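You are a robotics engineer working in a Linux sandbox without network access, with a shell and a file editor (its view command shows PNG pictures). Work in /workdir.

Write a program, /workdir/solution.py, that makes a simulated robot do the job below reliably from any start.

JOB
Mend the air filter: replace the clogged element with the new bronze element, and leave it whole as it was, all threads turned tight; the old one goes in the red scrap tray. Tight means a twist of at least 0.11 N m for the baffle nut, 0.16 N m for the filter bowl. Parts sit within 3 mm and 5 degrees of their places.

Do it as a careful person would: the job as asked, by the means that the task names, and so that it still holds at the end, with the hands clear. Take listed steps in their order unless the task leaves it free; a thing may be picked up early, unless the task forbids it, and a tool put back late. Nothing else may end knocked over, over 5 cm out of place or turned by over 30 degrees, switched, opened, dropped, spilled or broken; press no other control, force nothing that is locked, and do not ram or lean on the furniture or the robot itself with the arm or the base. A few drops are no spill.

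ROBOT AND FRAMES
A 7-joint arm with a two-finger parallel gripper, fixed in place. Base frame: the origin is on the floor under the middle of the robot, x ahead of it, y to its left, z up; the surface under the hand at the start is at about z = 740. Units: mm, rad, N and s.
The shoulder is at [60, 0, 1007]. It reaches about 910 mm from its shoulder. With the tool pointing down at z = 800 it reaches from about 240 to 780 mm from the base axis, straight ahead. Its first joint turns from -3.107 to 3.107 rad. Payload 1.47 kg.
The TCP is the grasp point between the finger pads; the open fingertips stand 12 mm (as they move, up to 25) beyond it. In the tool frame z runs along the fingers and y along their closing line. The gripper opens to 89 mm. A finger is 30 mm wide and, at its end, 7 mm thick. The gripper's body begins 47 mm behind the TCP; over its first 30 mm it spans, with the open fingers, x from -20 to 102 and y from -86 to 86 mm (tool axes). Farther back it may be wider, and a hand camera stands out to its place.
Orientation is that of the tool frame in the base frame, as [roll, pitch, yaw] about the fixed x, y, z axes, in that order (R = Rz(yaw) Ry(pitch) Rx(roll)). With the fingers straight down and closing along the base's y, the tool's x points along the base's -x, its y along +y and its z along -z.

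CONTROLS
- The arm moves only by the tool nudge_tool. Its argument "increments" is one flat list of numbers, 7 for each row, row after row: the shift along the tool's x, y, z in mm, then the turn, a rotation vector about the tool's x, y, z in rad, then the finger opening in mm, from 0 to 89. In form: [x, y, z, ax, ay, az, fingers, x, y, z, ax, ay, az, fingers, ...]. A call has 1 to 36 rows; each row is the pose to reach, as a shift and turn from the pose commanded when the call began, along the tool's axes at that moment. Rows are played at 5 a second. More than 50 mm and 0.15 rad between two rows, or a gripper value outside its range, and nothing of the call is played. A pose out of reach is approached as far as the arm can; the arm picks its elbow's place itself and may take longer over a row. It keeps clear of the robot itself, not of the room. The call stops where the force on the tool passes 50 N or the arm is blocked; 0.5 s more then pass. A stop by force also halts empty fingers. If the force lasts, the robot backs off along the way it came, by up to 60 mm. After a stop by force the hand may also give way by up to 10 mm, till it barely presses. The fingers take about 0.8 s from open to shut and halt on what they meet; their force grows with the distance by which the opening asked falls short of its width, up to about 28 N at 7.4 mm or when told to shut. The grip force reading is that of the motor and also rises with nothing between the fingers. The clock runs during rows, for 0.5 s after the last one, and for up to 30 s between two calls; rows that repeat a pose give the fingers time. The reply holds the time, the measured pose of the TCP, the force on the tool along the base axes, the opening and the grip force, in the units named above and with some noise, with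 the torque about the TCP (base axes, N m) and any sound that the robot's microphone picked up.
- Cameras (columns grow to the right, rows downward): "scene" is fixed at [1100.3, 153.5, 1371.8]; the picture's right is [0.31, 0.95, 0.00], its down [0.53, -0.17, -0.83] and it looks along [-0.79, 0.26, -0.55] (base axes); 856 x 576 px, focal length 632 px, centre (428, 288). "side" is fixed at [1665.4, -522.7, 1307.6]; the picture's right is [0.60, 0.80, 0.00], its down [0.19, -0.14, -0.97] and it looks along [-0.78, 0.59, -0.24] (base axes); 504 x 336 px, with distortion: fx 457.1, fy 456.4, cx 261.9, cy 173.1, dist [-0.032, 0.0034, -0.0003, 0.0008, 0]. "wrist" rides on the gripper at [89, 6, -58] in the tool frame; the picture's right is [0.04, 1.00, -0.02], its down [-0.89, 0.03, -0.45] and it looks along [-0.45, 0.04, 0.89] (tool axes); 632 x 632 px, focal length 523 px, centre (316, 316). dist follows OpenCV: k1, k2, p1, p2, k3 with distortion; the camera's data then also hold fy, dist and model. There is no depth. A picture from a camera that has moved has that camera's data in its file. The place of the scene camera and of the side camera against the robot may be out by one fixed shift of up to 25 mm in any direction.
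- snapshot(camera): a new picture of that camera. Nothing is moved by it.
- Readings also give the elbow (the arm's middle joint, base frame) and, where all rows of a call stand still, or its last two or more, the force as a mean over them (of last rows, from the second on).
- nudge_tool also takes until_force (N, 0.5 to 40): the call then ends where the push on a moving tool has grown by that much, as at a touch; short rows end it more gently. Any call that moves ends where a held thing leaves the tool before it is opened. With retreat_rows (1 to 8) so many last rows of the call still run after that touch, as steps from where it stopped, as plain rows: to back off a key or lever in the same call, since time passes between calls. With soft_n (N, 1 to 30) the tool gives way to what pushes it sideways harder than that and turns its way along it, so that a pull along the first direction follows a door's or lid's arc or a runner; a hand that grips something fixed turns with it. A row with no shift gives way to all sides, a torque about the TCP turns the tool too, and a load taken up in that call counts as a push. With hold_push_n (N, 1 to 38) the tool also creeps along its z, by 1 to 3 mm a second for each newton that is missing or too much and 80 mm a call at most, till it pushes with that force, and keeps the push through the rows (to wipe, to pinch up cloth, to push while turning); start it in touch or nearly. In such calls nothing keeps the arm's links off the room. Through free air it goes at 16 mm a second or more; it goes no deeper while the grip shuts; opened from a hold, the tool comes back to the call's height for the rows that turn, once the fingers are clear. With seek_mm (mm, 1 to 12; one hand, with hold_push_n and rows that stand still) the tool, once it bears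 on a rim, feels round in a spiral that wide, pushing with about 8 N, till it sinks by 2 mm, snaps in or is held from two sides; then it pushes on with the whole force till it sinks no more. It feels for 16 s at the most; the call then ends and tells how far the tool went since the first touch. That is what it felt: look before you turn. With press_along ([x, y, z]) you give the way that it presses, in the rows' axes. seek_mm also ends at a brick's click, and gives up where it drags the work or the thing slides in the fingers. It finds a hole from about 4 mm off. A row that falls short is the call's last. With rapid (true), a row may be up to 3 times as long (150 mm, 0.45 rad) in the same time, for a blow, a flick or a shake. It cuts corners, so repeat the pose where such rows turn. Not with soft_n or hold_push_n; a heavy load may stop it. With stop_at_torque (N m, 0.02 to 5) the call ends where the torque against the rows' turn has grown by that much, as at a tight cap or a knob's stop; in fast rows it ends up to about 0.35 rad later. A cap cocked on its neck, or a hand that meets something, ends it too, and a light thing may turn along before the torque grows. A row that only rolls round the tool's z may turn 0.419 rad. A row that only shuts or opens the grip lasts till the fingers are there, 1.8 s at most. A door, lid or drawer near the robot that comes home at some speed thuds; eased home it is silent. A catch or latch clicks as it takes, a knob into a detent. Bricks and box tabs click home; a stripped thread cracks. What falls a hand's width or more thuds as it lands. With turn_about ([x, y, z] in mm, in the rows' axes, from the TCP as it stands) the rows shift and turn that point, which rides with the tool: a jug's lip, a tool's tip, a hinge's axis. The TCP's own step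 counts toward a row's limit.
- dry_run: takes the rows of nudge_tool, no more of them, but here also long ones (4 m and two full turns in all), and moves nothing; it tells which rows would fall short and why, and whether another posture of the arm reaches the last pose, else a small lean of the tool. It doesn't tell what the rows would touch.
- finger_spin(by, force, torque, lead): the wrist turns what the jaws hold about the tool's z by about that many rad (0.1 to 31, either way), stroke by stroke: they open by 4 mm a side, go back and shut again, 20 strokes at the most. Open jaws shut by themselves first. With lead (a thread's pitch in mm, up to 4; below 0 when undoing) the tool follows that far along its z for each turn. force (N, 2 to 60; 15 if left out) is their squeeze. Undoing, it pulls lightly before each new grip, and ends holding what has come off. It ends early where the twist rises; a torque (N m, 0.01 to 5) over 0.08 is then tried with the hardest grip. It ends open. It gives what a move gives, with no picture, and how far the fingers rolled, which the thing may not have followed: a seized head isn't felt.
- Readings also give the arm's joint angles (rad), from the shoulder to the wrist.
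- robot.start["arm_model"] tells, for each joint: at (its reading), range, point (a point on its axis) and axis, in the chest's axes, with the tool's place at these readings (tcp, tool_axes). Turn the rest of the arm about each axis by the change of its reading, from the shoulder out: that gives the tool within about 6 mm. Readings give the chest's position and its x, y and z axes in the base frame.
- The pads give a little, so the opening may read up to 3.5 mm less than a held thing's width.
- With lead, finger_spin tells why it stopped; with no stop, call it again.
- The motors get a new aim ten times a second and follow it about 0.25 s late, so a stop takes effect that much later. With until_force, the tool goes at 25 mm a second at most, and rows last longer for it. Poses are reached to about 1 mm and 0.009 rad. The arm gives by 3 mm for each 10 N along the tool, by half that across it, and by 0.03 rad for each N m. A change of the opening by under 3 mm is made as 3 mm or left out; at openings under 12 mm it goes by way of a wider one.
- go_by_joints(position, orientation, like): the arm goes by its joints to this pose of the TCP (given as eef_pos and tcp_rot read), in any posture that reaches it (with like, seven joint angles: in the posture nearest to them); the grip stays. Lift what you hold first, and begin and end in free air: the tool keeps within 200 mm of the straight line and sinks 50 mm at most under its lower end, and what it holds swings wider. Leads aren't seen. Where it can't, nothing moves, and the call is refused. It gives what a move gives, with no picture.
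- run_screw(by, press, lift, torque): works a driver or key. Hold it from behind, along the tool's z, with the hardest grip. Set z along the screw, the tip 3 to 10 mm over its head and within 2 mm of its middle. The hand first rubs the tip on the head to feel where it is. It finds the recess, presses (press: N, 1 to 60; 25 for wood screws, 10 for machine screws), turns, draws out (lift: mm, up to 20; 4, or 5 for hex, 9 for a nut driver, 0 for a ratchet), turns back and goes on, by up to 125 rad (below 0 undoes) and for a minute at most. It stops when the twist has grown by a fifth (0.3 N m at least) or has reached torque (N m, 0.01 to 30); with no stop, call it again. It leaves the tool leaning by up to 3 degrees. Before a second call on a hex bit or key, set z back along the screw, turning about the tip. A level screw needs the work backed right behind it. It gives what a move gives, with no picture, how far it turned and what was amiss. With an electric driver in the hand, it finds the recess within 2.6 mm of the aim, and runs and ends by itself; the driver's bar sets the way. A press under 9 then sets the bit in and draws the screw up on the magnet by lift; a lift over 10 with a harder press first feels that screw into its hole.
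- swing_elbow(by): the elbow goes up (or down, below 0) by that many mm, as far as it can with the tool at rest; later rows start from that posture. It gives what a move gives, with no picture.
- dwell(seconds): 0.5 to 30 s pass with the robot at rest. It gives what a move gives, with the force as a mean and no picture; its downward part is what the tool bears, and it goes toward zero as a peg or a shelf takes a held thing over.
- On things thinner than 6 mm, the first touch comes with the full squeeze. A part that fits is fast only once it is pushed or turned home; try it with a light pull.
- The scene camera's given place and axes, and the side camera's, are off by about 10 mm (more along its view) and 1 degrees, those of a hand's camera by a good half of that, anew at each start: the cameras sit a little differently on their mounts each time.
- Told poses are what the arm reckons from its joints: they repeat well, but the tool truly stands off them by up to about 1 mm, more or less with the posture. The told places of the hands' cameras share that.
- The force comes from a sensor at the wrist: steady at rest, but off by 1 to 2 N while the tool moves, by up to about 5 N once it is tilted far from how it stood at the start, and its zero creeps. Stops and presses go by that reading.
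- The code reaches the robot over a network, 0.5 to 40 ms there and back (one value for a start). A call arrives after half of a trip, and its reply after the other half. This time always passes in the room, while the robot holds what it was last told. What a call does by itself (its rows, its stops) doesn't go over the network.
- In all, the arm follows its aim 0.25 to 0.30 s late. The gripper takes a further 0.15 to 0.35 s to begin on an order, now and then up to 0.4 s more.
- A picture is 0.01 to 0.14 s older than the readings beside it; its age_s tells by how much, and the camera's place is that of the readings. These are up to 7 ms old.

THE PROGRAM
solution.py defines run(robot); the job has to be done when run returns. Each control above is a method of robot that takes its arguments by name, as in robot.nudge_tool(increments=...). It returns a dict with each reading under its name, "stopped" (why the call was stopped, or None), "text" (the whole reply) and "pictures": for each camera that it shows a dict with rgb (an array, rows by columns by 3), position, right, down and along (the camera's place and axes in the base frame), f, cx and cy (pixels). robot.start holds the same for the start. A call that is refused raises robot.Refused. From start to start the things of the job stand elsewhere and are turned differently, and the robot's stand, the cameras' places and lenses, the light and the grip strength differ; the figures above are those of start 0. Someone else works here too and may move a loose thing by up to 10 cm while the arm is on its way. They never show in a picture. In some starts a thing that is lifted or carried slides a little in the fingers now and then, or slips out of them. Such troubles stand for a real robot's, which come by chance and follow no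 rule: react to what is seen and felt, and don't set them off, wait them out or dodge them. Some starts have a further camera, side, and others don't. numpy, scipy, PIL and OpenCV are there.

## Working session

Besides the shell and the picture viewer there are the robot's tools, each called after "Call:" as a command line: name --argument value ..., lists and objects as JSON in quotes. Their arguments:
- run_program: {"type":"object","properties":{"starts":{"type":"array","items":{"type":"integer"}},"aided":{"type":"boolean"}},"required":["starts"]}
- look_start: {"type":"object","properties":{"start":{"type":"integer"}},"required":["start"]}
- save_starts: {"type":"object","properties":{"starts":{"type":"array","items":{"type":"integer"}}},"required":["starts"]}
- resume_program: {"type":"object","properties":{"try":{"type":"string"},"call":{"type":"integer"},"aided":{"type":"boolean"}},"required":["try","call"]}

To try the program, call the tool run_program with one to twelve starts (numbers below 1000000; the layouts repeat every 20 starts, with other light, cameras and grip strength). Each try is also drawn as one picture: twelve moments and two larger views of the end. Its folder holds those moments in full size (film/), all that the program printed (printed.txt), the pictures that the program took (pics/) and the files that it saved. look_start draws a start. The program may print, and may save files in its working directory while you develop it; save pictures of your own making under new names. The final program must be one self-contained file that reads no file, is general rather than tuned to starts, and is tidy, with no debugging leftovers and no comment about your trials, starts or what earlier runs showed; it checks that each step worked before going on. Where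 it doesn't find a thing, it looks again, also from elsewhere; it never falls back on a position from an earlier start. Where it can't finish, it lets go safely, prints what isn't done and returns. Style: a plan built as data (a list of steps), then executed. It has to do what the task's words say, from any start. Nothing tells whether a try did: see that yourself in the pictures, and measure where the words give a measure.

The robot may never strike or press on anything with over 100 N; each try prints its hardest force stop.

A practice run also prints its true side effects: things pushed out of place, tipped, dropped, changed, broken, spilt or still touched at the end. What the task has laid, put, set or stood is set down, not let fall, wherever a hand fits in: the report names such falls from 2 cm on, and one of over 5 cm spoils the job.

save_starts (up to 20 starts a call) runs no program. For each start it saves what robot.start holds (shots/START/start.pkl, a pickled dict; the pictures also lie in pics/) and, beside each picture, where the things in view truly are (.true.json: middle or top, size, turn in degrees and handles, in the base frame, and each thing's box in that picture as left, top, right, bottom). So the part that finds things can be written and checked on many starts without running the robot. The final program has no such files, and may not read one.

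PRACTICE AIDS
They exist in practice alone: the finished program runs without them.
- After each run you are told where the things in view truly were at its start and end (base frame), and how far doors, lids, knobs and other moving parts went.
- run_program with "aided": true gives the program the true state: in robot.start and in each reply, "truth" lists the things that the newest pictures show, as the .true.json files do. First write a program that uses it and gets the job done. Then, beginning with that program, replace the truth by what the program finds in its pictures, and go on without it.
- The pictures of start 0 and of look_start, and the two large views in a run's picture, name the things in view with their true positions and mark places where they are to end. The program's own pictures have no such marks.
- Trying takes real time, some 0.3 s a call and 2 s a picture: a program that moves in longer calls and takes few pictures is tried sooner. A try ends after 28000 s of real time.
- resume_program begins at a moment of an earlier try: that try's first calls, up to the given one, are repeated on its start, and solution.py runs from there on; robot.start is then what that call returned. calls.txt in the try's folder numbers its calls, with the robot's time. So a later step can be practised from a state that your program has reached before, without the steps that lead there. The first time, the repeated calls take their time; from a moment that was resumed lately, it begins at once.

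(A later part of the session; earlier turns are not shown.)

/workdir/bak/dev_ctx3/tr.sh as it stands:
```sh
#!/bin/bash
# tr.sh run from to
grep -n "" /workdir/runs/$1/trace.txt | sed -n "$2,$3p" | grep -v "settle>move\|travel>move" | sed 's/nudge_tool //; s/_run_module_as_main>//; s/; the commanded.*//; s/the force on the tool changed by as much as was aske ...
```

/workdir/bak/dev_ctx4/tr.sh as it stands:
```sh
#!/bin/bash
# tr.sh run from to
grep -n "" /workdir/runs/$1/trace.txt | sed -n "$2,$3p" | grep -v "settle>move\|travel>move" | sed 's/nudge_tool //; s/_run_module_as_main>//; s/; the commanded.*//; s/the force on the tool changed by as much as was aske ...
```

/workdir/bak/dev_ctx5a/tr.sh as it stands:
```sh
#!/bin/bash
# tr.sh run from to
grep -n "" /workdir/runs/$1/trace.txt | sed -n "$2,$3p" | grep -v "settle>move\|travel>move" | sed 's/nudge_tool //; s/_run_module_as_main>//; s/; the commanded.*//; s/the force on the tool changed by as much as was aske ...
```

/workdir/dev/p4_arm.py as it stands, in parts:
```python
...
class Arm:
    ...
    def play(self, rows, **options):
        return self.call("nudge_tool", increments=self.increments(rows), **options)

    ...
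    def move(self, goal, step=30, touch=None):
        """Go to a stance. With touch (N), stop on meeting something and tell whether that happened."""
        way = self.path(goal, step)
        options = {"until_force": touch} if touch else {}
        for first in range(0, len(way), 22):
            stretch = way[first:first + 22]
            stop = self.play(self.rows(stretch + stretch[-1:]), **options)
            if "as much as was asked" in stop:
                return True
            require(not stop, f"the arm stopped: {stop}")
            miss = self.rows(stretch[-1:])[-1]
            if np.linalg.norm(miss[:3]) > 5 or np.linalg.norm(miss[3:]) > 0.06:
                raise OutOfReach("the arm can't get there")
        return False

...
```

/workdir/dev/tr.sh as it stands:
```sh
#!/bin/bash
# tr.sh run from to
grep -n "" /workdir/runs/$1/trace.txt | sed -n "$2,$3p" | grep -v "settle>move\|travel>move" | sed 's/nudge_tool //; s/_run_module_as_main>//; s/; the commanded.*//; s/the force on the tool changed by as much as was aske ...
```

```bash
cd /workdir && grep -n "" runs/029_start155/trace.txt | sed -n 260,354p | sed 's/nudge_tool //; s/; the commanded.*//; s/the force on the tool changed by as much as was asked/TOUCH/; s/until_force/uf/' | cut -c1-230
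```

```text
260:STEP free the hand
261:605.7 withdraw>let_go>set_fingers  [350.  452.  167.8] w 20.0 0.1 F [0.1, 0.2, -0.4] Tz 0.0 j [ 0.7  0.2  0.3 -0.3  0.7  0.1] ln0.2  
262:607.7 withdraw>let_go>move  [350.3 452.  238.3] w 20.0 0.0 F [0.0, -0.2, -0.3] Tz 0.0 j [ 0.6  0.1  0.4 -0.   0.9 -0.1] ln0.2  
263:STEP put the clogged element in the scrap tray
264:609.3 locate_tray>travel>move  [377.5 493.8 239.6] w 88.4 0.0 F [0.2, 0.1, -0.3] Tz -0.0 j [ 0.8  0.4  0.3 -0.1  1.2  0.1] ln0.0  
265:610.3 travel>settle>move  [377.2 493.9 240. ] w 88.4 0.0 F [0.1, 0.0, -0.3] Tz 0.0 j [ 0.8  0.4  0.3 -0.1  1.3  0.1] ln-0.0  
266:   picture 34 wrist scrap>locate_tray
267:611.3 locate>travel>move  [365.3 477.3 239.8] w 88.4 0.1 F [0.2, -0.1, -0.1] Tz 0.0 j [ 0.7  0.3  0.3 -0.1  1.2  0.1] ln0.0  
268:612.2 travel>settle>move  [366.6 476.6 215.4] w 88.4 0.0 F [0.2, 0.0, -0.3] Tz 0.0 j [ 0.7  0.4  0.3 -0.1  1.2  0.1] ln-0.0  
269:613.1 travel>settle>move  [366.3 478.1 214.6] w 88.4 0.2 F [0.0, -0.1, -0.2] Tz 0.0 j [ 0.8  0.4  0.3 -0.1  1.2  0.1] ln-0.0  
270:614.1 travel>settle>move  [366.3 477.1 215.5] w 88.4 0.1 F [0.1, 0.1, -0.3] Tz -0.0 j [ 0.7  0.3  0.3 -0.1  1.2  0.1] ln0.0  
271:   picture 35 wrist scrap>locate
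272:   fit ['take_stock', 'refit'] filter bowl 1 [-267.4  543.   764.2] tilt 93 score 0.00 0 err [-9.5 -1.9  0.4] 93
273:   fit ['best_of', 'fit_standing'] filter bowl 1 [313.7  83.6 734.8] tilt 0 score 0.26 0 err [ 581.7 -409.4   26.8] 93
274:   fit ['take_stock', 'refit'] baffle nut 1 [104.  416.2 733.9] tilt 0 score 0.05 0 err [ -41.  -103.8 -140.1] 0
275:   fit ['take_stock', 'refit'] bronze element 1 [326.1 547.5 734.8] tilt 0 score 1.16 2 err [ 1.1 -0.5  0.8] 0
276:   fit ['best_of', 'refit'] clogged element 1 [367.6 442.9 734.8] tilt 0 score 0.18 0 err [221.6 -77.1 -57.2] 0
277:   fit ['refit', 'fit_standing'] clogged element 1 [148.3 517.5 792.8] tilt 0 score 0.00 0 err [ 2.3 -2.5  0.8] 0
278:   fit ['suspects', 'fit_standing'] clogged element 1 [388.  463.7 734.8] tilt 0 score 0.58 0 err [242.  -56.3 -57.2] 0
279:   fit ['suspects', 'fit_lying'] clogged element 1 [373.5 467.1 749.5] tilt 90 score 1.09 2 err [242.  -68.  -63.5] 0
280:617.5 examine>travel>move  [389.  451.4 215.3] w 88.4 0.0 F [0.3, 0.0, -0.1] Tz 0.0 j [ 0.8  0.3  0.2 -0.1  1.1  0.9] ln0.0  
281:618.5 travel>settle>move  [390.2 452.3 200.3] w 88.4 0.1 F [0.1, 0.0, -0.3] Tz 0.0 j [ 0.8  0.3  0.2 -0.1  1.1  0.9] ln-0.0  
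282:   picture 36 wrist scrap>locate>examine
283:622.0 examine>travel>move  [389.8 451.8 200. ] w 88.4 0.0 F [0.2, 0.0, -0.1] Tz 0.0 j [ 0.6  0.4  0.4 -0.2  1.1 -0.8] ln-0.0  
284:622.9 swing_elbow examine>travel>raise_elbow {'by': 200} [389.8 451.8 200.1] w 88.4 0.1 F [0.2, 0.1, -0.1] Tz 0.0 j [ 0.6  0.4  0.4 -0.2  1.1 -0.8] ln-0.0  
285:623.8 travel>settle>move  [389.2 452.3 199.9] w 88.4 0.1 F [0.1, -0.1, -0.1] Tz 0.0 j [ 0.6  0.4  0.4 -0.1  1.1 -0.8] ln0.0  
286:   picture 37 wrist scrap>locate>examine
287:   fit ['best_of', 'fit_standing'] clogged element 2 [383.5 460.1 735. ] tilt 0 score 0.49 0 err [237.5 -59.9 -57. ] 0
288:   fit ['best_of', 'fit_lying'] clogged element 2 [403.3 437.9 753.5] tilt 90 score 1.09 2 err [243.  -66.8 -59.5] 0
289:626.1 pick>travel>move  [377.8 466.1 200.1] w 41.6 0.0 F [0.2, -0.2, -0.1] Tz -0.0 j [ 0.4  0.4  0.6  0.1  1.  -1.5] ln0.3  
290:627.0 swing_elbow pick>travel>raise_elbow {'by': 200} [377.8 466.  199.8] w 41.6 0.0 F [0.1, -0.1, 0.0] Tz -0.0 j [ 0.4  0.4  0.6  0.1  1.  -1.5] ln0.3  
291:628.5 travel>settle>move  [377.3 464.8 103.5] w 41.6 0.1 F [0.1, 0.0, -0.3] Tz -0.0 j [ 0.4  0.5  0.5  0.1  0.8 -1.5] ln0.3  
292:629.5 travel>settle>move  [377.5 466.  103.5] w 41.6 0.0 F [0.0, -0.1, -0.3] Tz -0.0 j [ 0.4  0.5  0.5  0.1  0.8 -1.5] ln0.3  
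293:630.4 pick>settle>move  [377.1 465.9  83.8] w 41.6 0.1 F [0.1, 0.1, -0.1] Tz -0.0 j [ 0.4  0.5  0.5  0.1  0.8 -1.5] ln0.3  
294:633.3 take>pick>move {'uf': 6} [378.1 465.4  33.1] w 41.6 0.2 F [0.1, 0.0, -0.2] Tz -0.0 j [ 0.4  0.6  0.5  0.   0.6 -1.5] ln0.3  
295:634.3 pick>settle>move  [376.6 465.4  34.3] w 41.6 0.0 F [0.0, 0.0, -0.4] Tz -0.0 j [ 0.4  0.6  0.5  0.   0.6 -1.5] ln0.3  
296:635.2 pick>settle>move  [377.9 466.3  33.1] w 41.6 0.0 F [0.3, 0.1, -0.1] Tz -0.0 j [ 0.4  0.6  0.5  0.   0.6 -1.5] ln0.3  
297:636.1 pick>settle>move  [376.9 465.8  33.6] w 41.6 0.0 F [0.0, 0.0, -0.2] Tz -0.0 j [ 0.4  0.6  0.5  0.   0.7 -1.5] ln0.3  
298:637.3 take>pick>set_fingers  [377.  465.8  33.8] w 29.6 28.0 F [0.1, 0.1, -0.2] Tz -0.0 j [ 0.4  0.6  0.5  0.   0.7 -1.5] ln0.3  
299:639.0 take>pick>move {'uf': 20} [376.9 465.2  54. ] w 29.6 28.3 F [0.1, -0.2, -1.2] Tz -0.0 j [ 0.4  0.6  0.5  0.1  0.7 -1.5] ln0.3  
300:640.8 carry_to>travel>move  [377.6 465.3 167.4] w 29.6 27.9 F [0.2, 0.0, -1.1] Tz -0.0 j [ 0.4  0.4  0.5  0.1  0.9 -1.5] ln0.3  
301:644.2 carry_to>travel>move  [ 11.2 442.2 168. ] w 29.6 28.4 F [0.0, 0.1, -1.0] Tz -0.0 j [ 0.6  0.   0.9  0.4  0.9 -1.8] ln0.3  
302:645.0 swing_elbow carry_to>travel>raise_elbow {'by': 200} [ 11.5 442.3 168. ] w 29.6 28.1 F [0.1, 0.0, -1.1] Tz -0.0 j [ 0.6  0.   0.9  0.4  0.9 -1.8] ln0.3  
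303:646.0 travel>settle>move  [ 11.5 442.3 167.7] w 29.6 28.1 F [0.3, -0.1, -1.3] Tz -0.0 j [ 0.6  0.   0.9  0.3  0.9 -1.8] ln0.3  
304:   picture 38 wrist park>set_down>carry_to
305:   fit ['take_stock', 'refit'] filter bowl 1 [-267.4  543.   764.2] tilt 93 score 0.00 0 err [-9.5 -1.9  0.4] 93
306:   fit ['take_stock', 'refit'] baffle nut 1 [ 96.7 416.6 733.9] tilt 0 score 0.38 0 err [ -48.3 -103.4 -140.1] 0
307:   fit ['take_stock', 'refit'] bronze element 1 [327.9 543.7 734.8] tilt 0 score 0.00 0 err [ 2.9 -4.3  0.8] 0
308:652.3 park>set_down>move {'uf': 5} [ 11.3 441.7  45.3] w 29.6 27.8 F [0.1, 0.0, -0.8] Tz -0.0 j [ 0.8  0.4  0.8  0.1  0.6 -1.7] ln0.3  
309:655.5 park>set_down>move {'uf': 3} [ 11.5 442.   29.7] w 29.6 27.8 F [0.3, -0.1, -0.2] Tz -0.0 j [ 0.8  0.4  0.8  0.   0.5 -1.7] ln0.3  stopped in row 13: TOUCH
310:656.6 set_down>let_go>set_fingers  [ 11.5 441.9  29.7] w 50.0 0.1 F [0.3, -0.1, -0.3] Tz -0.0 j [ 0.8  0.4  0.8  0.   0.5 -1.7] ln0.3  
311:658.4 set_down>let_go>move  [ 10.8 441.9  99.2] w 50.0 0.0 F [0.4, 0.0, -0.4] Tz -0.0 j [ 0.7  0.2  0.9  0.2  0.7 -1.8] ln0.3  
312:659.9 locate>travel>move  [ 10.5 441.8 215.8] w 88.8 0.1 F [0.2, -0.1, -0.3] Tz -0.0 j [ 0.6 -0.1  1.   0.4  1.1 -1.9] ln0.3  
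313:663.0 locate>travel>move  [  8.7 471.1 214.5] w 88.8 0.0 F [0.1, -0.1, -0.2] Tz 0.0 j [ 0.4  0.1  1.3 -0.1  1.1  0.1] ln0.0  
314:663.9 swing_elbow locate>travel>raise_elbow {'by': 200} [  8.6 471.2 214.5] w 88.8 0.1 F [0.1, -0.1, -0.2] Tz 0.0 j [ 0.4  0.1  1.3 -0.1  1.1  0.1] ln0.0  
315:664.8 travel>settle>move  [  8.2 472.2 214.7] w 88.8 0.1 F [0.3, -0.2, -0.4] Tz 0.0 j [ 0.4  0.1  1.3 -0.2  1.1  0.1] ln-0.0  
316:   picture 39 wrist scrap>take>locate
317:   fit ['take_stock', 'refit'] filter bowl 1 [-267.4  543.   764.2] tilt 93 score 0.00 0 err [-9.5 -1.9  0.4] 93
318:   fit ['take_stock', 'refit'] baffle nut 1 [ 90.7 420.9 733.9] tilt 0 score 1.02 2 err [ -54.3  -99.1 -140.1] 0
319:   fit ['take_stock', 'refit'] bronze element 1 [327.9 543.7 734.8] tilt 0 score 0.00 0 err [ 2.9 -4.3  0.8] 0
320:   fit ['best_of', 'refit'] clogged element 1 [ 21.9 448.4 734.8] tilt 0 score 0.54 0 err [-124.1  -71.6  -57.2] 0
321:   fit ['refit', 'fit_standing'] clogged element 1 [141.2 516.5 792.8] tilt 0 score 0.27 0 err [-4.8 -3.5  0.8] 0
322:   fit ['suspects', 'fit_standing'] clogged element 1 [ 21.8 448.4 734.8] tilt 0 score 0.54 0 err [-124.2  -71.6  -57.2] 0
323:   fit ['suspects', 'fit_lying'] clogged element 1 [  7.2 442.3 749.5] tilt 90 score 1.17 2 err [-117.9  -76.8  -63.5] 0
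324:668.1 examine>travel>move  [ 29.5 444.7 214.8] w 88.8 0.0 F [0.1, -0.1, -0.3] Tz -0.0 j [ 0.3 -0.2  1.3  0.2  1.1  0.7] ln-0.0  
325:669.4 swing_elbow examine>travel>raise_elbow {'by': 200} [ 29.3 444.9 215.1] w 88.8 0.0 F [0.4, 0.0, -0.3] Tz 0.0 j [ 0.9 -0.1  0.7  0.1  1.   0.9] ln-0.0  
326:670.5 travel>settle>move  [ 28.7 445.1 199.8] w 88.8 0.0 F [0.4, 0.2, 0.0] Tz 0.0 j [ 0.9 -0.1  0.8  0.1  1.   0.9] ln-0.0  
327:   picture 40 wrist take>locate>examine
328:674.1 examine>travel>move  [ 29.6 445.3 200.2] w 88.8 0.1 F [0.3, -0.1, -0.3] Tz 0.0 j [ 0.9 -0.1  0.7  0.   1.  -0.9] ln0.0  
329:674.9 swing_elbow examine>travel>raise_elbow {'by': 200} [ 29.5 445.3 200.2] w 88.8 0.1 F [0.4, -0.2, -0.3] Tz 0.0 j [ 0.9 -0.1  0.7  0.   1.  -0.9] ln0.0  
330:675.9 travel>settle>move  [ 29.5 445.5 200.3] w 88.8 0.0 F [0.2, -0.1, -0.1] Tz 0.0 j [ 0.9 -0.   0.7  0.   1.  -0.9] ln-0.0  
331:   picture 41 wrist take>locate>examine
332:   fit ['best_of', 'fit_standing'] clogged element 2 [ 19.1 446.7 729.4] tilt 0 score 0.53 0 err [-126.9  -73.3  -62.6] 0
333:   fit ['best_of', 'fit_lying'] clogged element 2 [ 49.4 443.9 747.9] tilt 90 score 1.13 2 err [-117.5  -77.   -65.1] 0
334:678.6 pick>travel>move  [ 17.8 441.6 200.1] w 41.6 0.0 F [0.2, -0.2, -0.5] Tz 0.0 j [ 1.1  0.1  0.8 -0.7  1.3 -0.9] ln-0.6  
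335:679.4 swing_elbow pick>travel>raise_elbow {'by': 200} [ 18.  441.8 200.3] w 41.6 0.0 F [0.3, -0.2, -0.4] Tz 0.0 j [ 1.1  0.1  0.8 -0.7  1.3 -0.9] ln-0.6  
336:681.0 travel>settle>move  [ 18.7 442.6  97.8] w 41.6 0.0 F [0.2, 0.0, -0.3] Tz 0.0 j [ 1.2  0.4  0.8 -0.9  1.2 -0.7] ln-0.6  
337:681.9 travel>settle>move  [ 18.5 442.3  99.5] w 41.6 0.1 F [0.3, 0.2, -0.2] Tz 0.0 j [ 1.2  0.4  0.8 -0.9  1.2 -0.7] ln-0.6  
338:682.8 pick>settle>move  [ 18.6 442.9  78.3] w 41.6 0.0 F [0.3, -0.1, -0.3] Tz 0.0 j [ 1.2  0.4  0.8 -0.9  1.2 -0.6] ln-0.6  
339:685.6 take>pick>move {'uf': 6} [ 18.  442.5  29.5] w 41.6 0.1 F [0.2, -0.1, -0.2] Tz 0.0 j [ 1.3  0.5  0.7 -1.1  1.1 -0.5] ln-0.6  
340:686.5 pick>settle>move  [ 19.2 442.2  28.8] w 41.6 0.0 F [0.4, 0.2, -0.1] Tz 0.0 j [ 1.3  0.5  0.7 -1.1  1.1 -0.5] ln-0.6  
341:687.5 pick>settle>move  [ 18.2 443.4  28.7] w 41.6 0.1 F [0.3, 0.1, -0.2] Tz 0.0 j [ 1.3  0.5  0.7 -1.1  1.1 -0.5] ln-0.6  
342:688.4 pick>settle>move  [ 18.4 441.9  29. ] w 41.6 0.0 F [0.3, 0.1, -0.2] Tz 0.0 j [ 1.3  0.5  0.7 -1.1  1.1 -0.5] ln-0.6  
343:690.3 take>pick>set_fingers  [ 18.4 442.1  29.3] w 30.0 27.6 F [0.4, 0.0, -0.1] Tz 0.0 j [ 1.3  0.5  0.7 -1.1  1.1 -0.5] ln-0.6  
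344:692.0 take>pick>move {'uf': 20} [ 18.3 441.8  49.2] w 30.0 27.9 F [0.1, -0.1, -1.1] Tz 0.0 j [ 1.2  0.5  0.7 -1.   1.1 -0.6] ln-0.6  
345:693.9 carry_to>travel>move  [ 17.3 442.  171.6] w 30.0 28.4 F [0.2, -0.1, -1.2] Tz 0.0 j [ 1.1  0.2  0.8 -0.7  1.3 -0.8] ln-0.6  
346:700.0 carry_to>travel>move  [ 20.3 397.  171.9] w 30.0 28.1 F [0.2, 0.1, -1.0] Tz 0.0 j [ 1.1 -0.4  0.7 -0.8  0.5  1.8] ln0.7  
347:702.6 carry_to>travel>move  [ 21.7 391.8 171.1] w 30.0 27.3 F [0.2, 0.3, -1.2] Tz -0.0 j [ 2.7 -0.1 -0.6 -1.1  1.2  2.3] ln0.9  
348:STEP free the hand
349:703.8 carry_to>travel>move  [ 21.2 391.8 171.8] w 30.0 28.3 F [0.2, -0.1, -1.1] Tz 0.0 j [ 2.7 -0.1 -0.6 -1.1  1.2  2.3] ln0.9  
350:STEP free the hand
351:705.1 carry_to>travel>move  [ 21.2 391.8 171.8] w 30.0 27.7 F [0.2, -0.1, -1.2] Tz 0.0 j [ 2.7 -0.1 -0.6 -1.1  1.2  2.3] ln0.9  
352:STEP free the hand
353:706.3 carry_to>travel>move  [ 21.3 391.8 171.8] w 30.0 27.8 F [0.3, -0.1, -1.2] Tz 0.0 j [ 2.7 -0.1 -0.6 -1.1  1.2  2.3] ln0.9  
354:STEP unload the hand
```

```bash
cd /workdir && cat runs/029_start154/printed.txt | cut -c1-200 | head -40; grep -n "STEP" runs/029_start154/trace.txt | head -60
```

```text
DROP filter  [  0   1 187] -> [  0   1 106] 0 t 160
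DROP baffle  [  9  88 165] -> [  7  68 146] 0 t 471
DROP clogged [ 75  30 169] -> [ 0  0 78] 0 t 508
put the clogged element in the scrap tray: row 5: the held thing left the tool.
DROP bronze  [152  -9 169] -> [227 -13  20] 0 t 880
seat the bronze element: something is in the way.
free the hand: something is in the way.
free the hand: something is in the way.
free the hand: something is in the way.
MOVED bronze element [259. 451. 758.] [ 32. 465. 816.] tilt 0 t 1151.9 tcp [ 42.8 562.5 873.3]
MOVED clogged element [ 32. 464. 816.] [180. 525. 762.] tilt 0 t 1151.9 tcp [ 42.8 562.5 873.3]
DROP baffle  [ 10  98 136] -> [  5 113   6] 0 t 1151
DROP filter  [  0   0 206] -> [117 -44  29] 100 t 1401
screw the filter bowl on tight: row 7: the held thing left the tool.
The filter is mended.
filter err [ 0.4 -0.7] z err 0.6 time 1697.0 pics 127
1:STEP find the filter and map the bench
51:STEP unscrew the filter bowl and stand it aside
81:STEP free the hand
84:STEP unscrew the filter bowl and stand it aside
136:STEP unscrew the baffle nut and lay it aside
175:STEP free the hand
178:STEP unscrew the baffle nut and lay it aside
188:STEP put the clogged element in the scrap tray
223:STEP free the hand
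226:STEP put the clogged element in the scrap tray
417:STEP free the hand
420:STEP put the clogged element in the scrap tray
577:STEP seat the bronze element
604:STEP free the hand
607:STEP seat the bronze element
645:STEP free the hand
654:STEP free the hand
662:STEP free the hand
671:STEP unload the hand
675:STEP seat the bronze element
814:STEP screw the baffle nut on tight
843:STEP free the hand
846:STEP screw the baffle nut on tight
900:STEP screw the filter bowl on tight
927:STEP free the hand
930:STEP screw the filter bowl on tight
1001:STEP free the hand
1004:STEP screw the filter bowl on tight
1094:STEP see that the clogged element is still in the tray
1104:STEP take the hand clear
```

```bash
cd /workdir && dev/tr.sh 029_start154 603 680 200 | grep -v take_stock
```

```text
603:DROP bronze  [152  -9 169] -> [227 -13  20] 0 t 880
604:STEP free the hand
605:881.6 withdraw>let_go>set_fingers  [184.7 455.7 168.9] w 20.0 0.0 F [-0.9, 0.9, 0.3] Tz -0.0 j [ 1.1  0.   0.3 -0.1  0.8  0.6] ln0.1  
606:883.4 withdraw>let_go>move  [184.1 455.7 239.5] w 20.0 0.0 F [-1.1, 0.6, -0.1] Tz -0.0 j [ 1.  -0.1  0.3 -0.   1.   0.5] ln0.1  
607:STEP seat the bronze element
610:   picture 68 wrist mount>set_aside>locate
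613:   fit ['best_of', 'refit'] bronze element 1 [182.1 466.4 737.6] tilt 0 score 0.18 0 err [-76.9  15.4   0.6] 0
614:   fit ['refit', 'fit_standing'] bronze element 1 [ 39.6 462.7 795.6] tilt 0 score 0.25 0 err [-219.4   11.7   58.6] 0
615:   fit ['suspects', 'fit_standing'] bronze element 1 [254.2 491.1 737.6] tilt 0 score 0.49 0 err [-4.8 40.1  0.6] 0
616:   fit ['suspects', 'fit_lying'] bronze element 1 [281.6 490.1 752.3] tilt 90 score 0.98 2 err [ 2.1 34.4 -5.7] 0
620:   picture 69 wrist set_aside>locate>examine
625:   picture 70 wrist set_aside>locate>examine
626:   fit ['best_of', 'fit_standing'] bronze element 2 [269.  487.2 740. ] tilt 0 score 0.56 0 err [10.  36.2  3. ] 0
627:   fit ['best_of', 'fit_lying'] bronze element 2 [281.8 489.8 750.6] tilt 90 score 1.06 2 err [ 2.3 34.  -7.4] 0
630:   picture 71 wrist mount>take>pick
631:   fit ['pick', 'refit'] bronze element 1 [281.9 489.7 750.6] tilt 90 score 0.95 2 err [ 2.5 33.8 -7.4] 0
633:905.5 take>pick>move {'uf': 6} [263.4 478.   24.7] w 54.7 0.0 F [-1.3, 0.6, 0.4] Tz -0.0 j [ 0.9  0.5  0.2 -0.2  0.6 -0.5] ln0.0  
635:908.3 take>pick>set_fingers  [263.4 478.1  24.6] w 41.9 27.8 F [-1.4, 0.6, 0.4] Tz -0.0 j [ 0.9  0.5  0.2 -0.2  0.6 -0.5] ln0.0  
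636:910.1 take>pick>move {'uf': 20} [262.8 478.5  44. ] w 41.9 28.0 F [-1.3, 0.5, -0.1] Tz -0.0 j [ 0.9  0.4  0.2 -0.2  0.7 -0.5] ln0.0  
640:   picture 72 wrist park>set_down>carry_to
643:   fit ['best_of', 'fit_standing'] filter bowl 1 [192.6 391.3 737.6] tilt 0 score 0.38 0 err [ 0.6 -0.7  0.6] 0
644:924.7 park>set_down>move {'uf': 5} [286.4 366.8  45. ] w 41.9 27.9 F [-1.7, 0.8, 0.5] Tz -0.0 j [ 1.   0.2  0.1 -0.   0.5  1.7] ln0.0  stopped in row 17: TOUCH
645:STEP free the hand
648:932.1 swing_elbow carry_to>travel>raise_elbow {'by': 200} [-48.6 583.4 163.4] w 41.9 28.0 F [-1.5, 0.7, -1.0] Tz -0.0 j [ 1.7  0.5  0.1 -0.1  1.1  0.3] ln0.0  
650:   picture 73 wrist park>set_down>carry_to
653:939.5 park>set_down>move {'uf': 5} [-48.8 584.5  44.7] w 41.9 28.0 F [-1.4, 0.9, 0.3] Tz -0.0 j [ 1.7  0.6  0.1 -0.1  0.8  0.4] ln0.0  stopped in row 17: TOUCH
654:STEP free the hand
658:   picture 74 wrist park>set_down>carry_to
661:950.1 park>set_down>move {'uf': 5} [ -1.2 608.1  44.8] w 41.9 27.9 F [-1.2, 0.9, 0.6] Tz -0.0 j [ 1.6  0.7  0.1 -0.1  0.8  0.2] ln-0.0  stopped in row 17: TOUCH
662:STEP free the hand
666:   picture 75 wrist park>set_down>carry_to
669:   fit ['best_of', 'fit_standing'] filter bowl 1 [193.1 390.3 737.6] tilt 0 score 0.37 0 err [ 1.1 -1.7  0.6] 0
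670:961.4 park>set_down>move {'uf': 5} [ 95.6 608.4  44.8] w 41.9 28.3 F [-1.6, 0.8, 0.2] Tz -0.0 j [ 1.4  0.7  0.1 -0.1  0.8 -0.1] ln0.0  stopped in row 17: TOUCH
671:STEP unload the hand
672:962.6 unload>move {'uf': 4} [ 95.8 608.8  44.8] w 41.9 27.6 F [-1.2, 0.9, 0.3] Tz -0.0 j [ 1.4  0.7  0.1 -0.1  0.8 -0.1] ln0.0  stopped in row 4: TOUCH
673:963.8 unload>let_go>set_fingers  [ 95.8 608.8  44.7] w 61.6 0.0 F [-1.4, 0.6, -0.1] Tz -0.0 j [ 1.4  0.7  0.1 -0.1  0.8 -0.1] ln0.0  
674:965.6 unload>let_go>move  [ 95.6 608.5 115.1] w 61.6 0.1 F [-1.5, 0.7, 0.0] Tz -0.0 j [ 1.4  0.6  0.1 -0.1  1.  -0.1] ln-0.0  
675:STEP seat the bronze element
676:   picture 76 scene set_aside>locate>scene_hints
677:   fit ['likely', 'fit_standing'] bronze element 1 [106.1 630.5 737.6] tilt 0 score 0.46 0 err [-152.9  179.5    0.6] 0
678:   fit ['likely', 'fit_lying'] bronze element 1 [135.6 628.  752.3] tilt 90 score 1.14 2 err [-144.4  176.6   -5.7] 0
679:   fit ['likely', 'fit_standing'] bronze element 1 [  8.7 483.4 737.6] tilt 0 score 0.41 0 err [-250.3   32.4    0.6] 0
680:   fit ['likely', 'fit_lying'] bronze element 1 [ 18.3 464.2 752.3] tilt 90 score 0.63 1 err [-241.6   34.2   -5.7] 0
```

```bash
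cd /workdir && cat runs/029_start157/printed.txt | cut -c1-200 | head -40; grep -n "STEP" runs/029_start157/trace.txt | head -60;  dev/tr.sh 029_start157 204 480 190 | grep -v "take_stock\|swing_elbow\|picture\|suspects\|'refit', 'fit_st" 
```

```text
DROP filter  [106  81 209] -> [ 90 146  43] 74 t 184
DROP baffle  [-87 123 164] -> [-65 107   8] 0 t 387
DROP clogged [153 -41 138] -> [137  -7  19] 90 t 438
put the clogged element in the scrap tray: the clogged element doesn't stay upright.
DROP bronze  [  61 -108  111] -> [  15 -113   15] 90 t 764
DROP baffle  [-27  42 165] -> [-42  52  13] 163 t 952
   in hand baffle nut [-2.5  0.3  0.9] tilt 163 t 989.3
DROP filter  [ 88 151 165] -> [ 72 112  28] 93 t 1251
The filter is mended.
filter err [-0.8 -0.6] z err -0.6 time 1485.9 pics 116
1:STEP find the filter and map the bench
54:STEP unscrew the filter bowl and stand it aside
81:STEP free the hand
84:STEP unscrew the filter bowl and stand it aside
107:STEP unscrew the baffle nut and lay it aside
139:STEP free the hand
142:STEP unscrew the baffle nut and lay it aside
163:STEP put the clogged element in the scrap tray
205:STEP free the hand
208:STEP put the clogged element in the scrap tray
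373:STEP free the hand
387:STEP put the clogged element in the scrap tray
492:STEP seat the bronze element
517:STEP free the hand
520:STEP seat the bronze element
655:STEP screw the baffle nut on tight
681:STEP free the hand
684:STEP screw the baffle nut on tight
776:STEP screw the filter bowl on tight
800:STEP free the hand
803:STEP screw the filter bowl on tight
926:STEP see that the clogged element is still in the tray
938:STEP take the hand clear
204:DROP clogged [153 -41 138] -> [137  -7  19] 90 t 438
205:STEP free the hand
206:439.4 withdraw>let_go>set_fingers  [252.4 430.6 138.3] w 19.9 0.0 F [0.2, 0.2, -0.2] Tz 0.0 j [ 1.2  0.2  0.  -0.1  1.   0.4] ln-0.1  
207:441.1 withdraw>let_go>move  [252.5 430.3 208. ] w 19.9 0.0 F [0.3, 0.2, -0.2] Tz 0.0 j [1.1 0.1 0.  0.  1.1 0.3] ln-0.1  
208:STEP put the clogged element in the scrap tray
220:   fit ['best_of', 'refit'] clogged element 1 [243.6 439.6 745.4] tilt 0 score 0.18 0 err [  7.6 -24.4   2.4] 90
230:   fit ['best_of', 'fit_standing'] clogged element 2 [229.4 472.4 748.6] tilt 0 score 0.60 0 err [-6.6  8.4  5.6] 90
231:   fit ['best_of', 'fit_lying'] clogged element 2 [246.1 445.5 763.4] tilt 90 score 1.16 2 err [-0.6 -0.5 -0.6] 90
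235:   fit ['pick', 'refit'] clogged element 1 [224.2 481.5 763.4] tilt 90 score 1.28 2 err [-1.2 -0.6 -0.6] 90
237:463.8 take>pick>move {'uf': 6} [244.4 449.2  30.1] w 41.6 0.0 F [0.4, 0.4, 0.1] Tz 0.0 j [ 1.2  0.4  0.  -0.   0.6 -0.9] ln-0.0  
239:466.5 take>pick>set_fingers  [243.2 448.9  28.9] w 29.7 28.0 F [0.3, 0.3, -0.1] Tz 0.0 j [ 1.2  0.4  0.  -0.   0.6 -0.9] ln0.0  
240:468.2 take>pick>move {'uf': 20} [243.2 448.4  49. ] w 29.7 27.9 F [0.2, 0.5, -1.3] Tz 0.0 j [ 1.1  0.3  0.  -0.   0.6 -0.9] ln0.0  
249:481.9 park>set_down>move {'uf': 5} [-12.2 353.5  41.7] w 29.7 27.7 F [0.1, 0.3, -1.0] Tz 0.0 j [1.3 0.  0.5 0.  0.5 1.5] ln-0.0  
250:485.1 park>set_down>move {'uf': 3} [-11.8 354.5  25.2] w 29.7 27.4 F [0.5, 0.6, -0.5] Tz 0.0 j [ 1.3  0.1  0.5 -0.1  0.4  1.6] ln-0.0  stopped in row 14: TOUCH
251:486.2 set_down>let_go>set_fingers  [-11.9 354.5  25.2] w 50.0 0.1 F [0.4, 0.5, -0.1] Tz 0.0 j [ 1.3  0.1  0.5 -0.1  0.4  1.6] ln-0.0  
252:488.0 set_down>let_go>move  [-11.9 353.9  95.8] w 50.0 0.1 F [0.3, 0.3, -0.2] Tz 0.0 j [ 1.3 -0.2  0.5  0.1  0.7  1.4] ln-0.0  
260:   fit ['best_of', 'refit'] clogged element 1 [ -3.5 363.  745.4] tilt 0 score 0.51 0 err [-7.5  4.   6.4] 90
274:   fit ['best_of', 'fit_standing'] clogged element 2 [ -4.4 360.3 738.9] tilt 0 score 0.49 0 err [-8.4  1.3 -0.1] 90
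275:   fit ['best_of', 'fit_lying'] clogged element 2 [ 24.3 364.2 759. ] tilt 90 score 1.01 2 err [ 0.1 -0.4 -1. ] 90
279:   fit ['pick', 'refit'] clogged element 1 [ 24.2 363.9 759. ] tilt 90 score 1.12 2 err [-0.  -0.7 -1. ] 90
281:512.5 take>pick>move {'uf': 6} [  5.9 351.7  24.7] w 54.9 0.1 F [0.7, 0.5, 0.1] Tz 0.0 j [ 1.5  0.1  0.3 -0.   0.4 -0.1] ln0.0  
283:515.0 take>pick>set_fingers  [  5.8 351.8  24.8] w 42.0 27.9 F [0.4, 0.3, -0.1] Tz 0.0 j [ 1.5  0.1  0.3 -0.   0.4 -0.1] ln-0.0  
284:516.7 take>pick>move {'uf': 20} [  6.  351.7  45. ] w 42.0 27.9 F [0.4, 0.3, -0.9] Tz 0.0 j [ 1.4 -0.   0.3  0.   0.5 -0.1] ln-0.0  
292:526.7 park>set_down>move {'uf': 5} [-11.5 354.8  42.1] w 42.0 27.6 F [0.6, 0.4, -0.9] Tz 0.0 j [ 1.5  0.   0.3  0.   0.5 -0.1] ln0.0  
293:530.0 park>set_down>move {'uf': 3} [-11.3 355.2  24.8] w 42.0 28.0 F [0.4, 0.3, 0.4] Tz 0.0 j [ 1.5  0.1  0.3 -0.1  0.4 -0.1] ln0.0  stopped in row 14: TOUCH
294:531.4 set_down>let_go>set_fingers  [-11.6 354.4  24.9] w 61.6 0.0 F [0.3, 0.9, 0.2] Tz 0.0 j [ 1.5  0.1  0.3 -0.1  0.4 -0.1] ln0.0  
295:533.1 set_down>let_go>move  [-11.8 354.6  95.3] w 61.6 0.1 F [0.5, 0.4, -0.1] Tz 0.0 j [ 1.5 -0.2  0.3  0.1  0.7 -0.2] ln0.0  
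304:   fit ['best_of', 'refit'] clogged element 1 [ -8.  366.3 745.4] tilt 0 score 0.47 0 err [5.  4.3 6.4] 90
316:   fit ['best_of', 'fit_standing'] clogged element 2 [-19.8 362.3 738.5] tilt 0 score 0.49 0 err [-6.8  0.3 -0.5] 90
317:   fit ['best_of', 'fit_lying'] clogged element 2 [-33.7 355.2 758.8] tilt 90 score 0.98 2 err [-0.6 -0.7 -1.2] 90
321:   fit ['pick', 'refit'] clogged element 1 [-33.8 354.2 758.8] tilt 90 score 1.12 2 err [-0.7 -1.8 -1.2] 90
323:555.9 take>pick>move {'uf': 6} [-13.7 360.5  24.6] w 54.9 0.0 F [0.6, 0.4, -0.2] Tz 0.0 j [ 1.4  0.1  0.3 -0.1  0.4 -0. ] ln-0.0  
326:559.6 take>pick>set_fingers  [-13.7 360.3  24.7] w 42.0 27.8 F [0.4, 0.3, 0.0] Tz 0.0 j [ 1.4  0.1  0.3 -0.1  0.4 -0. ] ln-0.0  
327:561.3 take>pick>move {'uf': 20} [-13.4 359.9  44.5] w 42.0 27.9 F [0.6, 0.8, -1.3] Tz 0.0 j [ 1.4  0.   0.4 -0.   0.5 -0.1] ln-0.0  
335:574.9 park>set_down>move {'uf': 5} [-11.  354.8  42. ] w 42.0 28.0 F [0.2, 0.3, -1.2] Tz 0.0 j [ 1.8  0.   0.  -0.   0.5 -2.5] ln-0.0  
336:578.2 park>set_down>move {'uf': 3} [-11.  355.5  24.7] w 42.0 27.9 F [0.1, 0.4, 0.2] Tz 0.0 j [ 1.8  0.1  0.   0.   0.4 -2.5] ln-0.0  stopped in row 14: TOUCH
337:579.4 set_down>let_go>set_fingers  [-11.  355.5  24.6] w 61.6 0.1 F [0.3, 0.3, 0.1] Tz 0.0 j [ 1.8  0.1  0.   0.   0.4 -2.5] ln-0.0  
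338:581.1 set_down>let_go>move  [-11.6 355.3  95.4] w 61.6 0.1 F [0.5, 0.5, -0.6] Tz 0.0 j [ 1.7 -0.1  0.   0.   0.7 -2.5] ln0.0  
346:   fit ['best_of', 'fit_standing'] baffle nut 1 [ 40.3 431.9 745.4] tilt 0 score 0.37 0 err [   6.3 -146.1   -0.6] 0
349:   fit ['best_of', 'refit'] clogged element 1 [-15.4 362.1 745.4] tilt 0 score 0.44 0 err [-4.4  7.1  6.4] 90
361:   fit ['best_of', 'fit_standing'] clogged element 2 [-17.3 357.8 745.2] tilt 0 score 0.49 0 err [-6.3  2.8  6.2] 90
362:   fit ['best_of', 'fit_lying'] clogged element 2 [  7.7 346.2 759.8] tilt 90 score 1.07 2 err [-0.3  0.2 -0.2] 90
367:   fit ['pick', 'refit'] clogged element 1 [  7.2 346.  759.8] tilt 90 score 1.12 2 err [-0.8  0.1 -0.2] 90
369:610.2 take>pick>move {'uf': 6} [-14.8 348.7  26.3] w 54.9 0.1 F [0.6, 0.4, -0.1] Tz 0.0 j [ 1.3  0.1  0.5 -0.1  0.4  0.7] ln0.0  
371:613.1 take>pick>set_fingers  [-14.9 348.8  26. ] w 42.0 27.6 F [0.5, 0.2, -0.5] Tz 0.0 j [ 1.3  0.1  0.5 -0.1  0.4  0.7] ln0.0  
372:614.9 take>pick>move {'uf': 20} [-14.4 349.1  45.9] w 42.0 27.9 F [0.4, 0.4, -1.3] Tz 0.0 j [ 1.2 -0.   0.5  0.   0.5  0.6] ln0.0  
373:STEP free the hand
382:627.4 park>set_down>move {'uf': 5} [-34.1 619.1  42. ] w 42.0 28.4 F [0.4, 0.2, -1.0] Tz 0.0 j [ 1.6  0.7  0.1 -0.1  0.9  0.2] ln-0.0  
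383:630.7 park>set_down>move {'uf': 3} [-34.6 619.1  25.6] w 42.0 27.9 F [0.8, 0.0, -0.1] Tz 0.0 j [ 1.6  0.8  0.1 -0.1  0.9  0.2] ln0.0  stopped in row 14: TOUCH
384:632.0 set_down>let_go>set_fingers  [-34.6 619.1  25.6] w 61.6 0.1 F [0.5, 0.3, -0.3] Tz 0.0 j [ 1.6  0.8  0.1 -0.1  0.9  0.2] ln0.0  
385:633.7 set_down>let_go>move  [-35.  618.5  95.8] w 61.6 0.1 F [0.6, 0.4, -0.5] Tz 0.0 j [ 1.6  0.7  0.1 -0.1  1.   0.2] ln0.0  
386:635.5 withdraw>let_go>move  [-35.3 618.9 165.9] w 88.9 0.0 F [0.5, 0.6, -0.2] Tz 0.0 j [ 1.6  0.6  0.2 -0.1  1.2  0.2] ln-0.0  
387:STEP put the clogged element in the scrap tray
401:   fit ['best_of', 'refit'] clogged element 1 [-41.6 631.6 745.4] tilt 0 score 0.50 0 err [-7.6  5.6  6.4] 90
412:   fit ['best_of', 'fit_standing'] clogged element 2 [-28.8 630.8 743.3] tilt 0 score 0.45 0 err [5.2 4.8 4.3] 90
413:   fit ['best_of', 'fit_lying'] clogged element 2 [-13.9 627.2 758.5] tilt 90 score 0.98 2 err [-0.9  0.1 -1.5] 90
421:668.6 take>pick>move {'uf': 6} [-44.3 625.5  28.4] w 42.0 0.1 F [-0.1, 0.4, -0.6] Tz -0.0 j [ 1.8  1.   0.2 -0.8  1.3 -0.9] ln-0.6  
424:672.0 take>pick>set_fingers  [-44.7 625.1  28.9] w 30.1 28.2 F [0.8, 0.2, 0.6] Tz -0.0 j [ 1.8  1.   0.2 -0.8  1.3 -0.9] ln-0.6  
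425:673.8 take>pick>move {'uf': 20} [-44.9 625.   49.2] w 30.1 27.7 F [0.3, 0.5, -1.6] Tz -0.0 j [ 1.8  0.9  0.2 -0.8  1.3 -0.9] ln-0.6  
432:   in hand clogged element [ 1.   0.2 -0.6] tilt 0 t 684.7
436:691.0 park>set_down>move {'uf': 5} [-49.8 591.9  47.2] w 30.1 27.7 F [0.0, 0.1, -1.5] Tz 0.0 j [ 1.9  0.9  0.3 -1.2  1.5  2.4] ln1.0  
437:694.5 park>set_down>move {'uf': 3} [-49.7 592.2  30.2] w 30.1 27.9 F [0.0, -0.3, -0.3] Tz 0.0 j [ 1.9  1.   0.3 -1.2  1.5  2.4] ln1.0  stopped in row 15: TOUCH
438:695.6 set_down>let_go>set_fingers  [-50.  591.3  30.4] w 50.4 0.1 F [0.0, 0.1, -0.6] Tz 0.0 j [ 1.9  1.   0.3 -1.2  1.5  2.4] ln1.0  
439:697.3 set_down>let_go>move  [-50.2 591.4 100.5] w 50.4 0.0 F [0.0, 0.2, -0.5] Tz -0.0 j [ 1.9  0.8  0.3 -1.1  1.5  2.3] ln1.0  
448:   fit ['best_of', 'refit'] clogged element 1 [-35.1 594.8 745.4] tilt 0 score 1.19 2 err [-0.1 -0.2 -0.6] 0
456:   fit ['pick', 'refit'] clogged element 1 [-35.3 593.9 745.4] tilt 0 score 1.21 2 err [-0.3 -1.1 -0.6] 0
458:715.7 take>pick>move {'uf': 6} [-35.4 594.1  30.8] w 52.8 0.0 F [0.0, 0.3, -0.1] Tz 0.0 j [ 1.7  0.7  0.  -0.   0.8 -0.7] ln-0.0  
461:   fit ['take', 'pick'] clogged element 1 [-34.9 593.7 745.4] tilt 0 score 0.84 2 err [ 0.1 -1.3 -0.6] 0
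462:718.1 take>pick>set_fingers  [-35.3 594.   31.1] w 28.3 28.1 F [0.2, 0.2, -0.4] Tz 0.0 j [ 1.7  0.7  0.  -0.   0.8 -0.7] ln0.0  
463:719.8 take>pick>move {'uf': 20} [-35.  594.6  51.5] w 28.3 27.6 F [0.1, 0.3, -1.5] Tz 0.0 j [ 1.7  0.6  0.1 -0.   0.8 -0.7] ln0.0  
468:   in hand clogged element [ 0.6  0.6 -0.1] tilt 0 t 725.6
471:   fit ['best_of', 'fit_standing'] bronze element 1 [236.9 369.3 745.4] tilt 0 score 0.25 0 err [75.9  5.3 -0.6] 0
472:   fit ['best_of', 'fit_standing'] bronze element 1 [150.1 371.6 745.4] tilt 0 score 0.34 0 err [-10.9   7.6  -0.6] 0
474:   fit ['carry_to', 'fit_standing'] clogged element 1 [252.7 431.3 883.1] tilt 0 score 0.81 2 err [-1.3  0.3  0.1] 0
475:731.9 scrap>set_down>move {'uf': 5} [251.4 430.6  51.3] w 28.3 28.1 F [0.4, 0.7, -1.2] Tz 0.0 j [ 1.4  0.3 -0.3  0.1  0.6  0.2] ln0.0  
476:735.2 scrap>set_down>move {'uf': 3} [252.8 430.6  35.1] w 28.3 27.6 F [0.0, 0.1, -0.1] Tz 0.0 j [ 1.4  0.3 -0.3  0.2  0.6  0.2] ln-0.0  stopped in row 14: TOUCH
477:736.5 set_down>let_go>set_fingers  [252.8 430.6  35.1] w 47.9 0.1 F [0.2, 0.4, -0.4] Tz 0.0 j [ 1.4  0.3 -0.3  0.2  0.6  0.2] ln-0.0  
478:738.2 set_down>let_go>move  [252.2 430.3 105.1] w 47.9 0.1 F [0.3, 0.3, -0.6] Tz 0.0 j [ 1.4  0.2 -0.3  0.1  0.8  0.2] ln-0.0  
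```

```bash
cd /workdir
tail -5 runs/029_start157/printed.txt | cut -c1-400; grep -n "" runs/029_start157/calls.txt | awk 'NR%25==0' | cut -c1-100 | head -30; grep -n " 438\.\| 439\.\| 488\.\| 533\.\| 581\.\| 633\.\| 697\.\| 738\." runs/029_start157/calls.txt | cut -c1-100
cat > solution.py <<'EOF'
def run(robot):
    robot.dwell(seconds=1)
EOF
```

```text
DROP baffle  [-27  42 165] -> [-42  52  13] 163 t 952
   in hand baffle nut [-2.5  0.3  0.9] tilt 163 t 989.3
DROP filter  [ 88 151 165] -> [ 72 112  28] 93 t 1251
The filter is mended.
filter err [-0.8 -0.6] z err -0.6 time 1485.9 pics 116
25:25 35.7 s nudge_tool
50:50 171.8 s finger_spin
75:75 203.2 s snapshot
100:100 386.1 s nudge_tool
125:125 417.0 s snapshot
150:150 444.9 s nudge_tool
175:175 475.5 s nudge_tool
200:200 513.4 s nudge_tool
225:225 548.3 s dry_run
250:250 590.0 s snapshot
275:275 621.2 s snapshot
300:300 661.3 s nudge_tool
325:325 704.6 s nudge_tool
350:350 741.2 s nudge_tool
375:375 764.8 s snapshot
400:400 799.1 s dry_run
425:425 844.0 s nudge_tool
450:450 886.2 s nudge_tool
475:475 919.7 s nudge_tool
500:500 951.1 s nudge_tool
525:525 979.9 s nudge_tool
550:550 1017.0 s nudge_tool
575:575 1216.4 s nudge_tool
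600:600 1249.8 s nudge_tool
625:625 1283.0 s nudge_tool
650:650 1323.5 s snapshot
675:675 1363.9 s snapshot
700:700 1463.6 s finger_spin
143:143 438.2 s dwell
144:144 438.2 s snapshot
145:145 438.2 s snapshot
146:146 439.4 s nudge_tool
180:180 488.0 s nudge_tool
211:211 533.1 s nudge_tool
244:244 581.1 s nudge_tool
279:279 633.7 s nudge_tool
321:321 697.3 s nudge_tool
348:348 738.2 s nudge_tool
```

Call:
resume_program --try "029_start157" --call 147 --aided true

```text
start 157: the program ran to its end; ended at 443 s after 1 calls; force stops 0; side effects: af old was dropped, not set down; picture: runs/030_start157/film.png
truly, at the start (base frame, mm): bronze element middle [161.0, 364.0, 767.0], turned 115.0 degrees; baffle nut middle [100.0, 472.0, 853.0], turned 96.0 degrees; filter bowl middle [100.0, 472.0, 848.0], turned 101.0 degrees; clogged element middle [100.0, 472.0, 825.0], turned 7.0 degrees; red scrap tray top [253.0, 431.0, 750.0], turned 100.0 degrees
truly, at the end (base frame, mm): bronze element middle [161.0, 364.0, 767.0], turned 115.0 degrees; baffle nut middle [34.0, 578.0, 753.0], turned -26.0 degrees; filter bowl middle [189.0, 617.0, 788.0], turned 8.0 degrees; clogged element middle [236.0, 464.0, 764.0], turned 30.0 degrees; red scrap tray top [253.0, 432.0, 750.0], turned 100.0 degrees; scrap tray middle [253.0, 432.0, 761.0], turned 100.0 degrees; filter leaflet middle [288.0, 752.0, 878.0], turned 8.0 degrees
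```

Call:
resume_program --try "029_start157" --call 348 --aided true

```text
start 157: the program ran to its end; ended at 740 s after 1 calls; force stops 0; side effects: af old was dropped, not set down; picture: runs/031_start157/film.png
truly, at the start (base frame, mm): bronze element middle [161.0, 364.0, 767.0], turned 115.0 degrees; baffle nut middle [100.0, 472.0, 853.0], turned 96.0 degrees; filter bowl middle [100.0, 472.0, 848.0], turned 101.0 degrees; clogged element middle [100.0, 472.0, 825.0], turned 7.0 degrees; red scrap tray top [253.0, 431.0, 750.0], turned 100.0 degrees
truly, at the end (base frame, mm): bronze element middle [161.0, 364.0, 767.0], turned 115.0 degrees; baffle nut middle [34.0, 578.0, 753.0], turned -26.0 degrees; filter bowl middle [189.0, 617.0, 788.0], turned 8.0 degrees; clogged element middle [253.0, 431.0, 771.0], turned 156.0 degrees; red scrap tray top [253.0, 432.0, 750.0], turned 100.0 degrees; scrap tray middle [253.0, 432.0, 761.0], turned 100.0 degrees; filter leaflet middle [288.0, 752.0, 878.0], turned 8.0 degrees
```

Call:
resume_program --try "029_start157" --call 180 --aided true

```text
start 157: the program ran to its end; ended at 489 s after 1 calls; force stops 0; side effects: none; picture: runs/032_start157/film.png
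truly, at the start (base frame, mm): bronze element middle [161.0, 364.0, 767.0], turned 115.0 degrees; baffle nut middle [100.0, 472.0, 853.0], turned 96.0 degrees; filter bowl middle [100.0, 472.0, 848.0], turned 101.0 degrees; clogged element middle [100.0, 472.0, 825.0], turned 7.0 degrees; red scrap tray top [253.0, 431.0, 750.0], turned 100.0 degrees
truly, at the end (base frame, mm): bronze element middle [161.0, 364.0, 767.0], turned 115.0 degrees; baffle nut middle [34.0, 578.0, 753.0], turned -26.0 degrees; filter bowl middle [189.0, 617.0, 788.0], turned 8.0 degrees; clogged element middle [4.0, 359.0, 760.0], turned -75.0 degrees; red scrap tray top [253.0, 432.0, 750.0], turned 100.0 degrees; scrap tray middle [253.0, 432.0, 761.0], turned 100.0 degrees
```

Call:
resume_program --try "029_start157" --call 321 --aided true

```text
start 157: the program ran to its end; ended at 699 s after 1 calls; force stops 0; side effects: none; picture: runs/033_start157/film.png
truly, at the start (base frame, mm): bronze element middle [161.0, 364.0, 767.0], turned 115.0 degrees; baffle nut middle [100.0, 472.0, 853.0], turned 96.0 degrees; filter bowl middle [100.0, 472.0, 848.0], turned 101.0 degrees; clogged element middle [100.0, 472.0, 825.0], turned 7.0 degrees; red scrap tray top [253.0, 431.0, 750.0], turned 100.0 degrees
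truly, at the end (base frame, mm): bronze element middle [161.0, 364.0, 767.0], turned 115.0 degrees; baffle nut middle [34.0, 578.0, 753.0], turned -26.0 degrees; filter bowl middle [189.0, 617.0, 788.0], turned 8.0 degrees; clogged element middle [-35.0, 595.0, 767.0], turned -113.0 degrees; red scrap tray top [253.0, 432.0, 750.0], turned 100.0 degrees; scrap tray middle [253.0, 432.0, 761.0], turned 100.0 degrees; filter leaflet middle [288.0, 752.0, 878.0], turned 8.0 degrees
```

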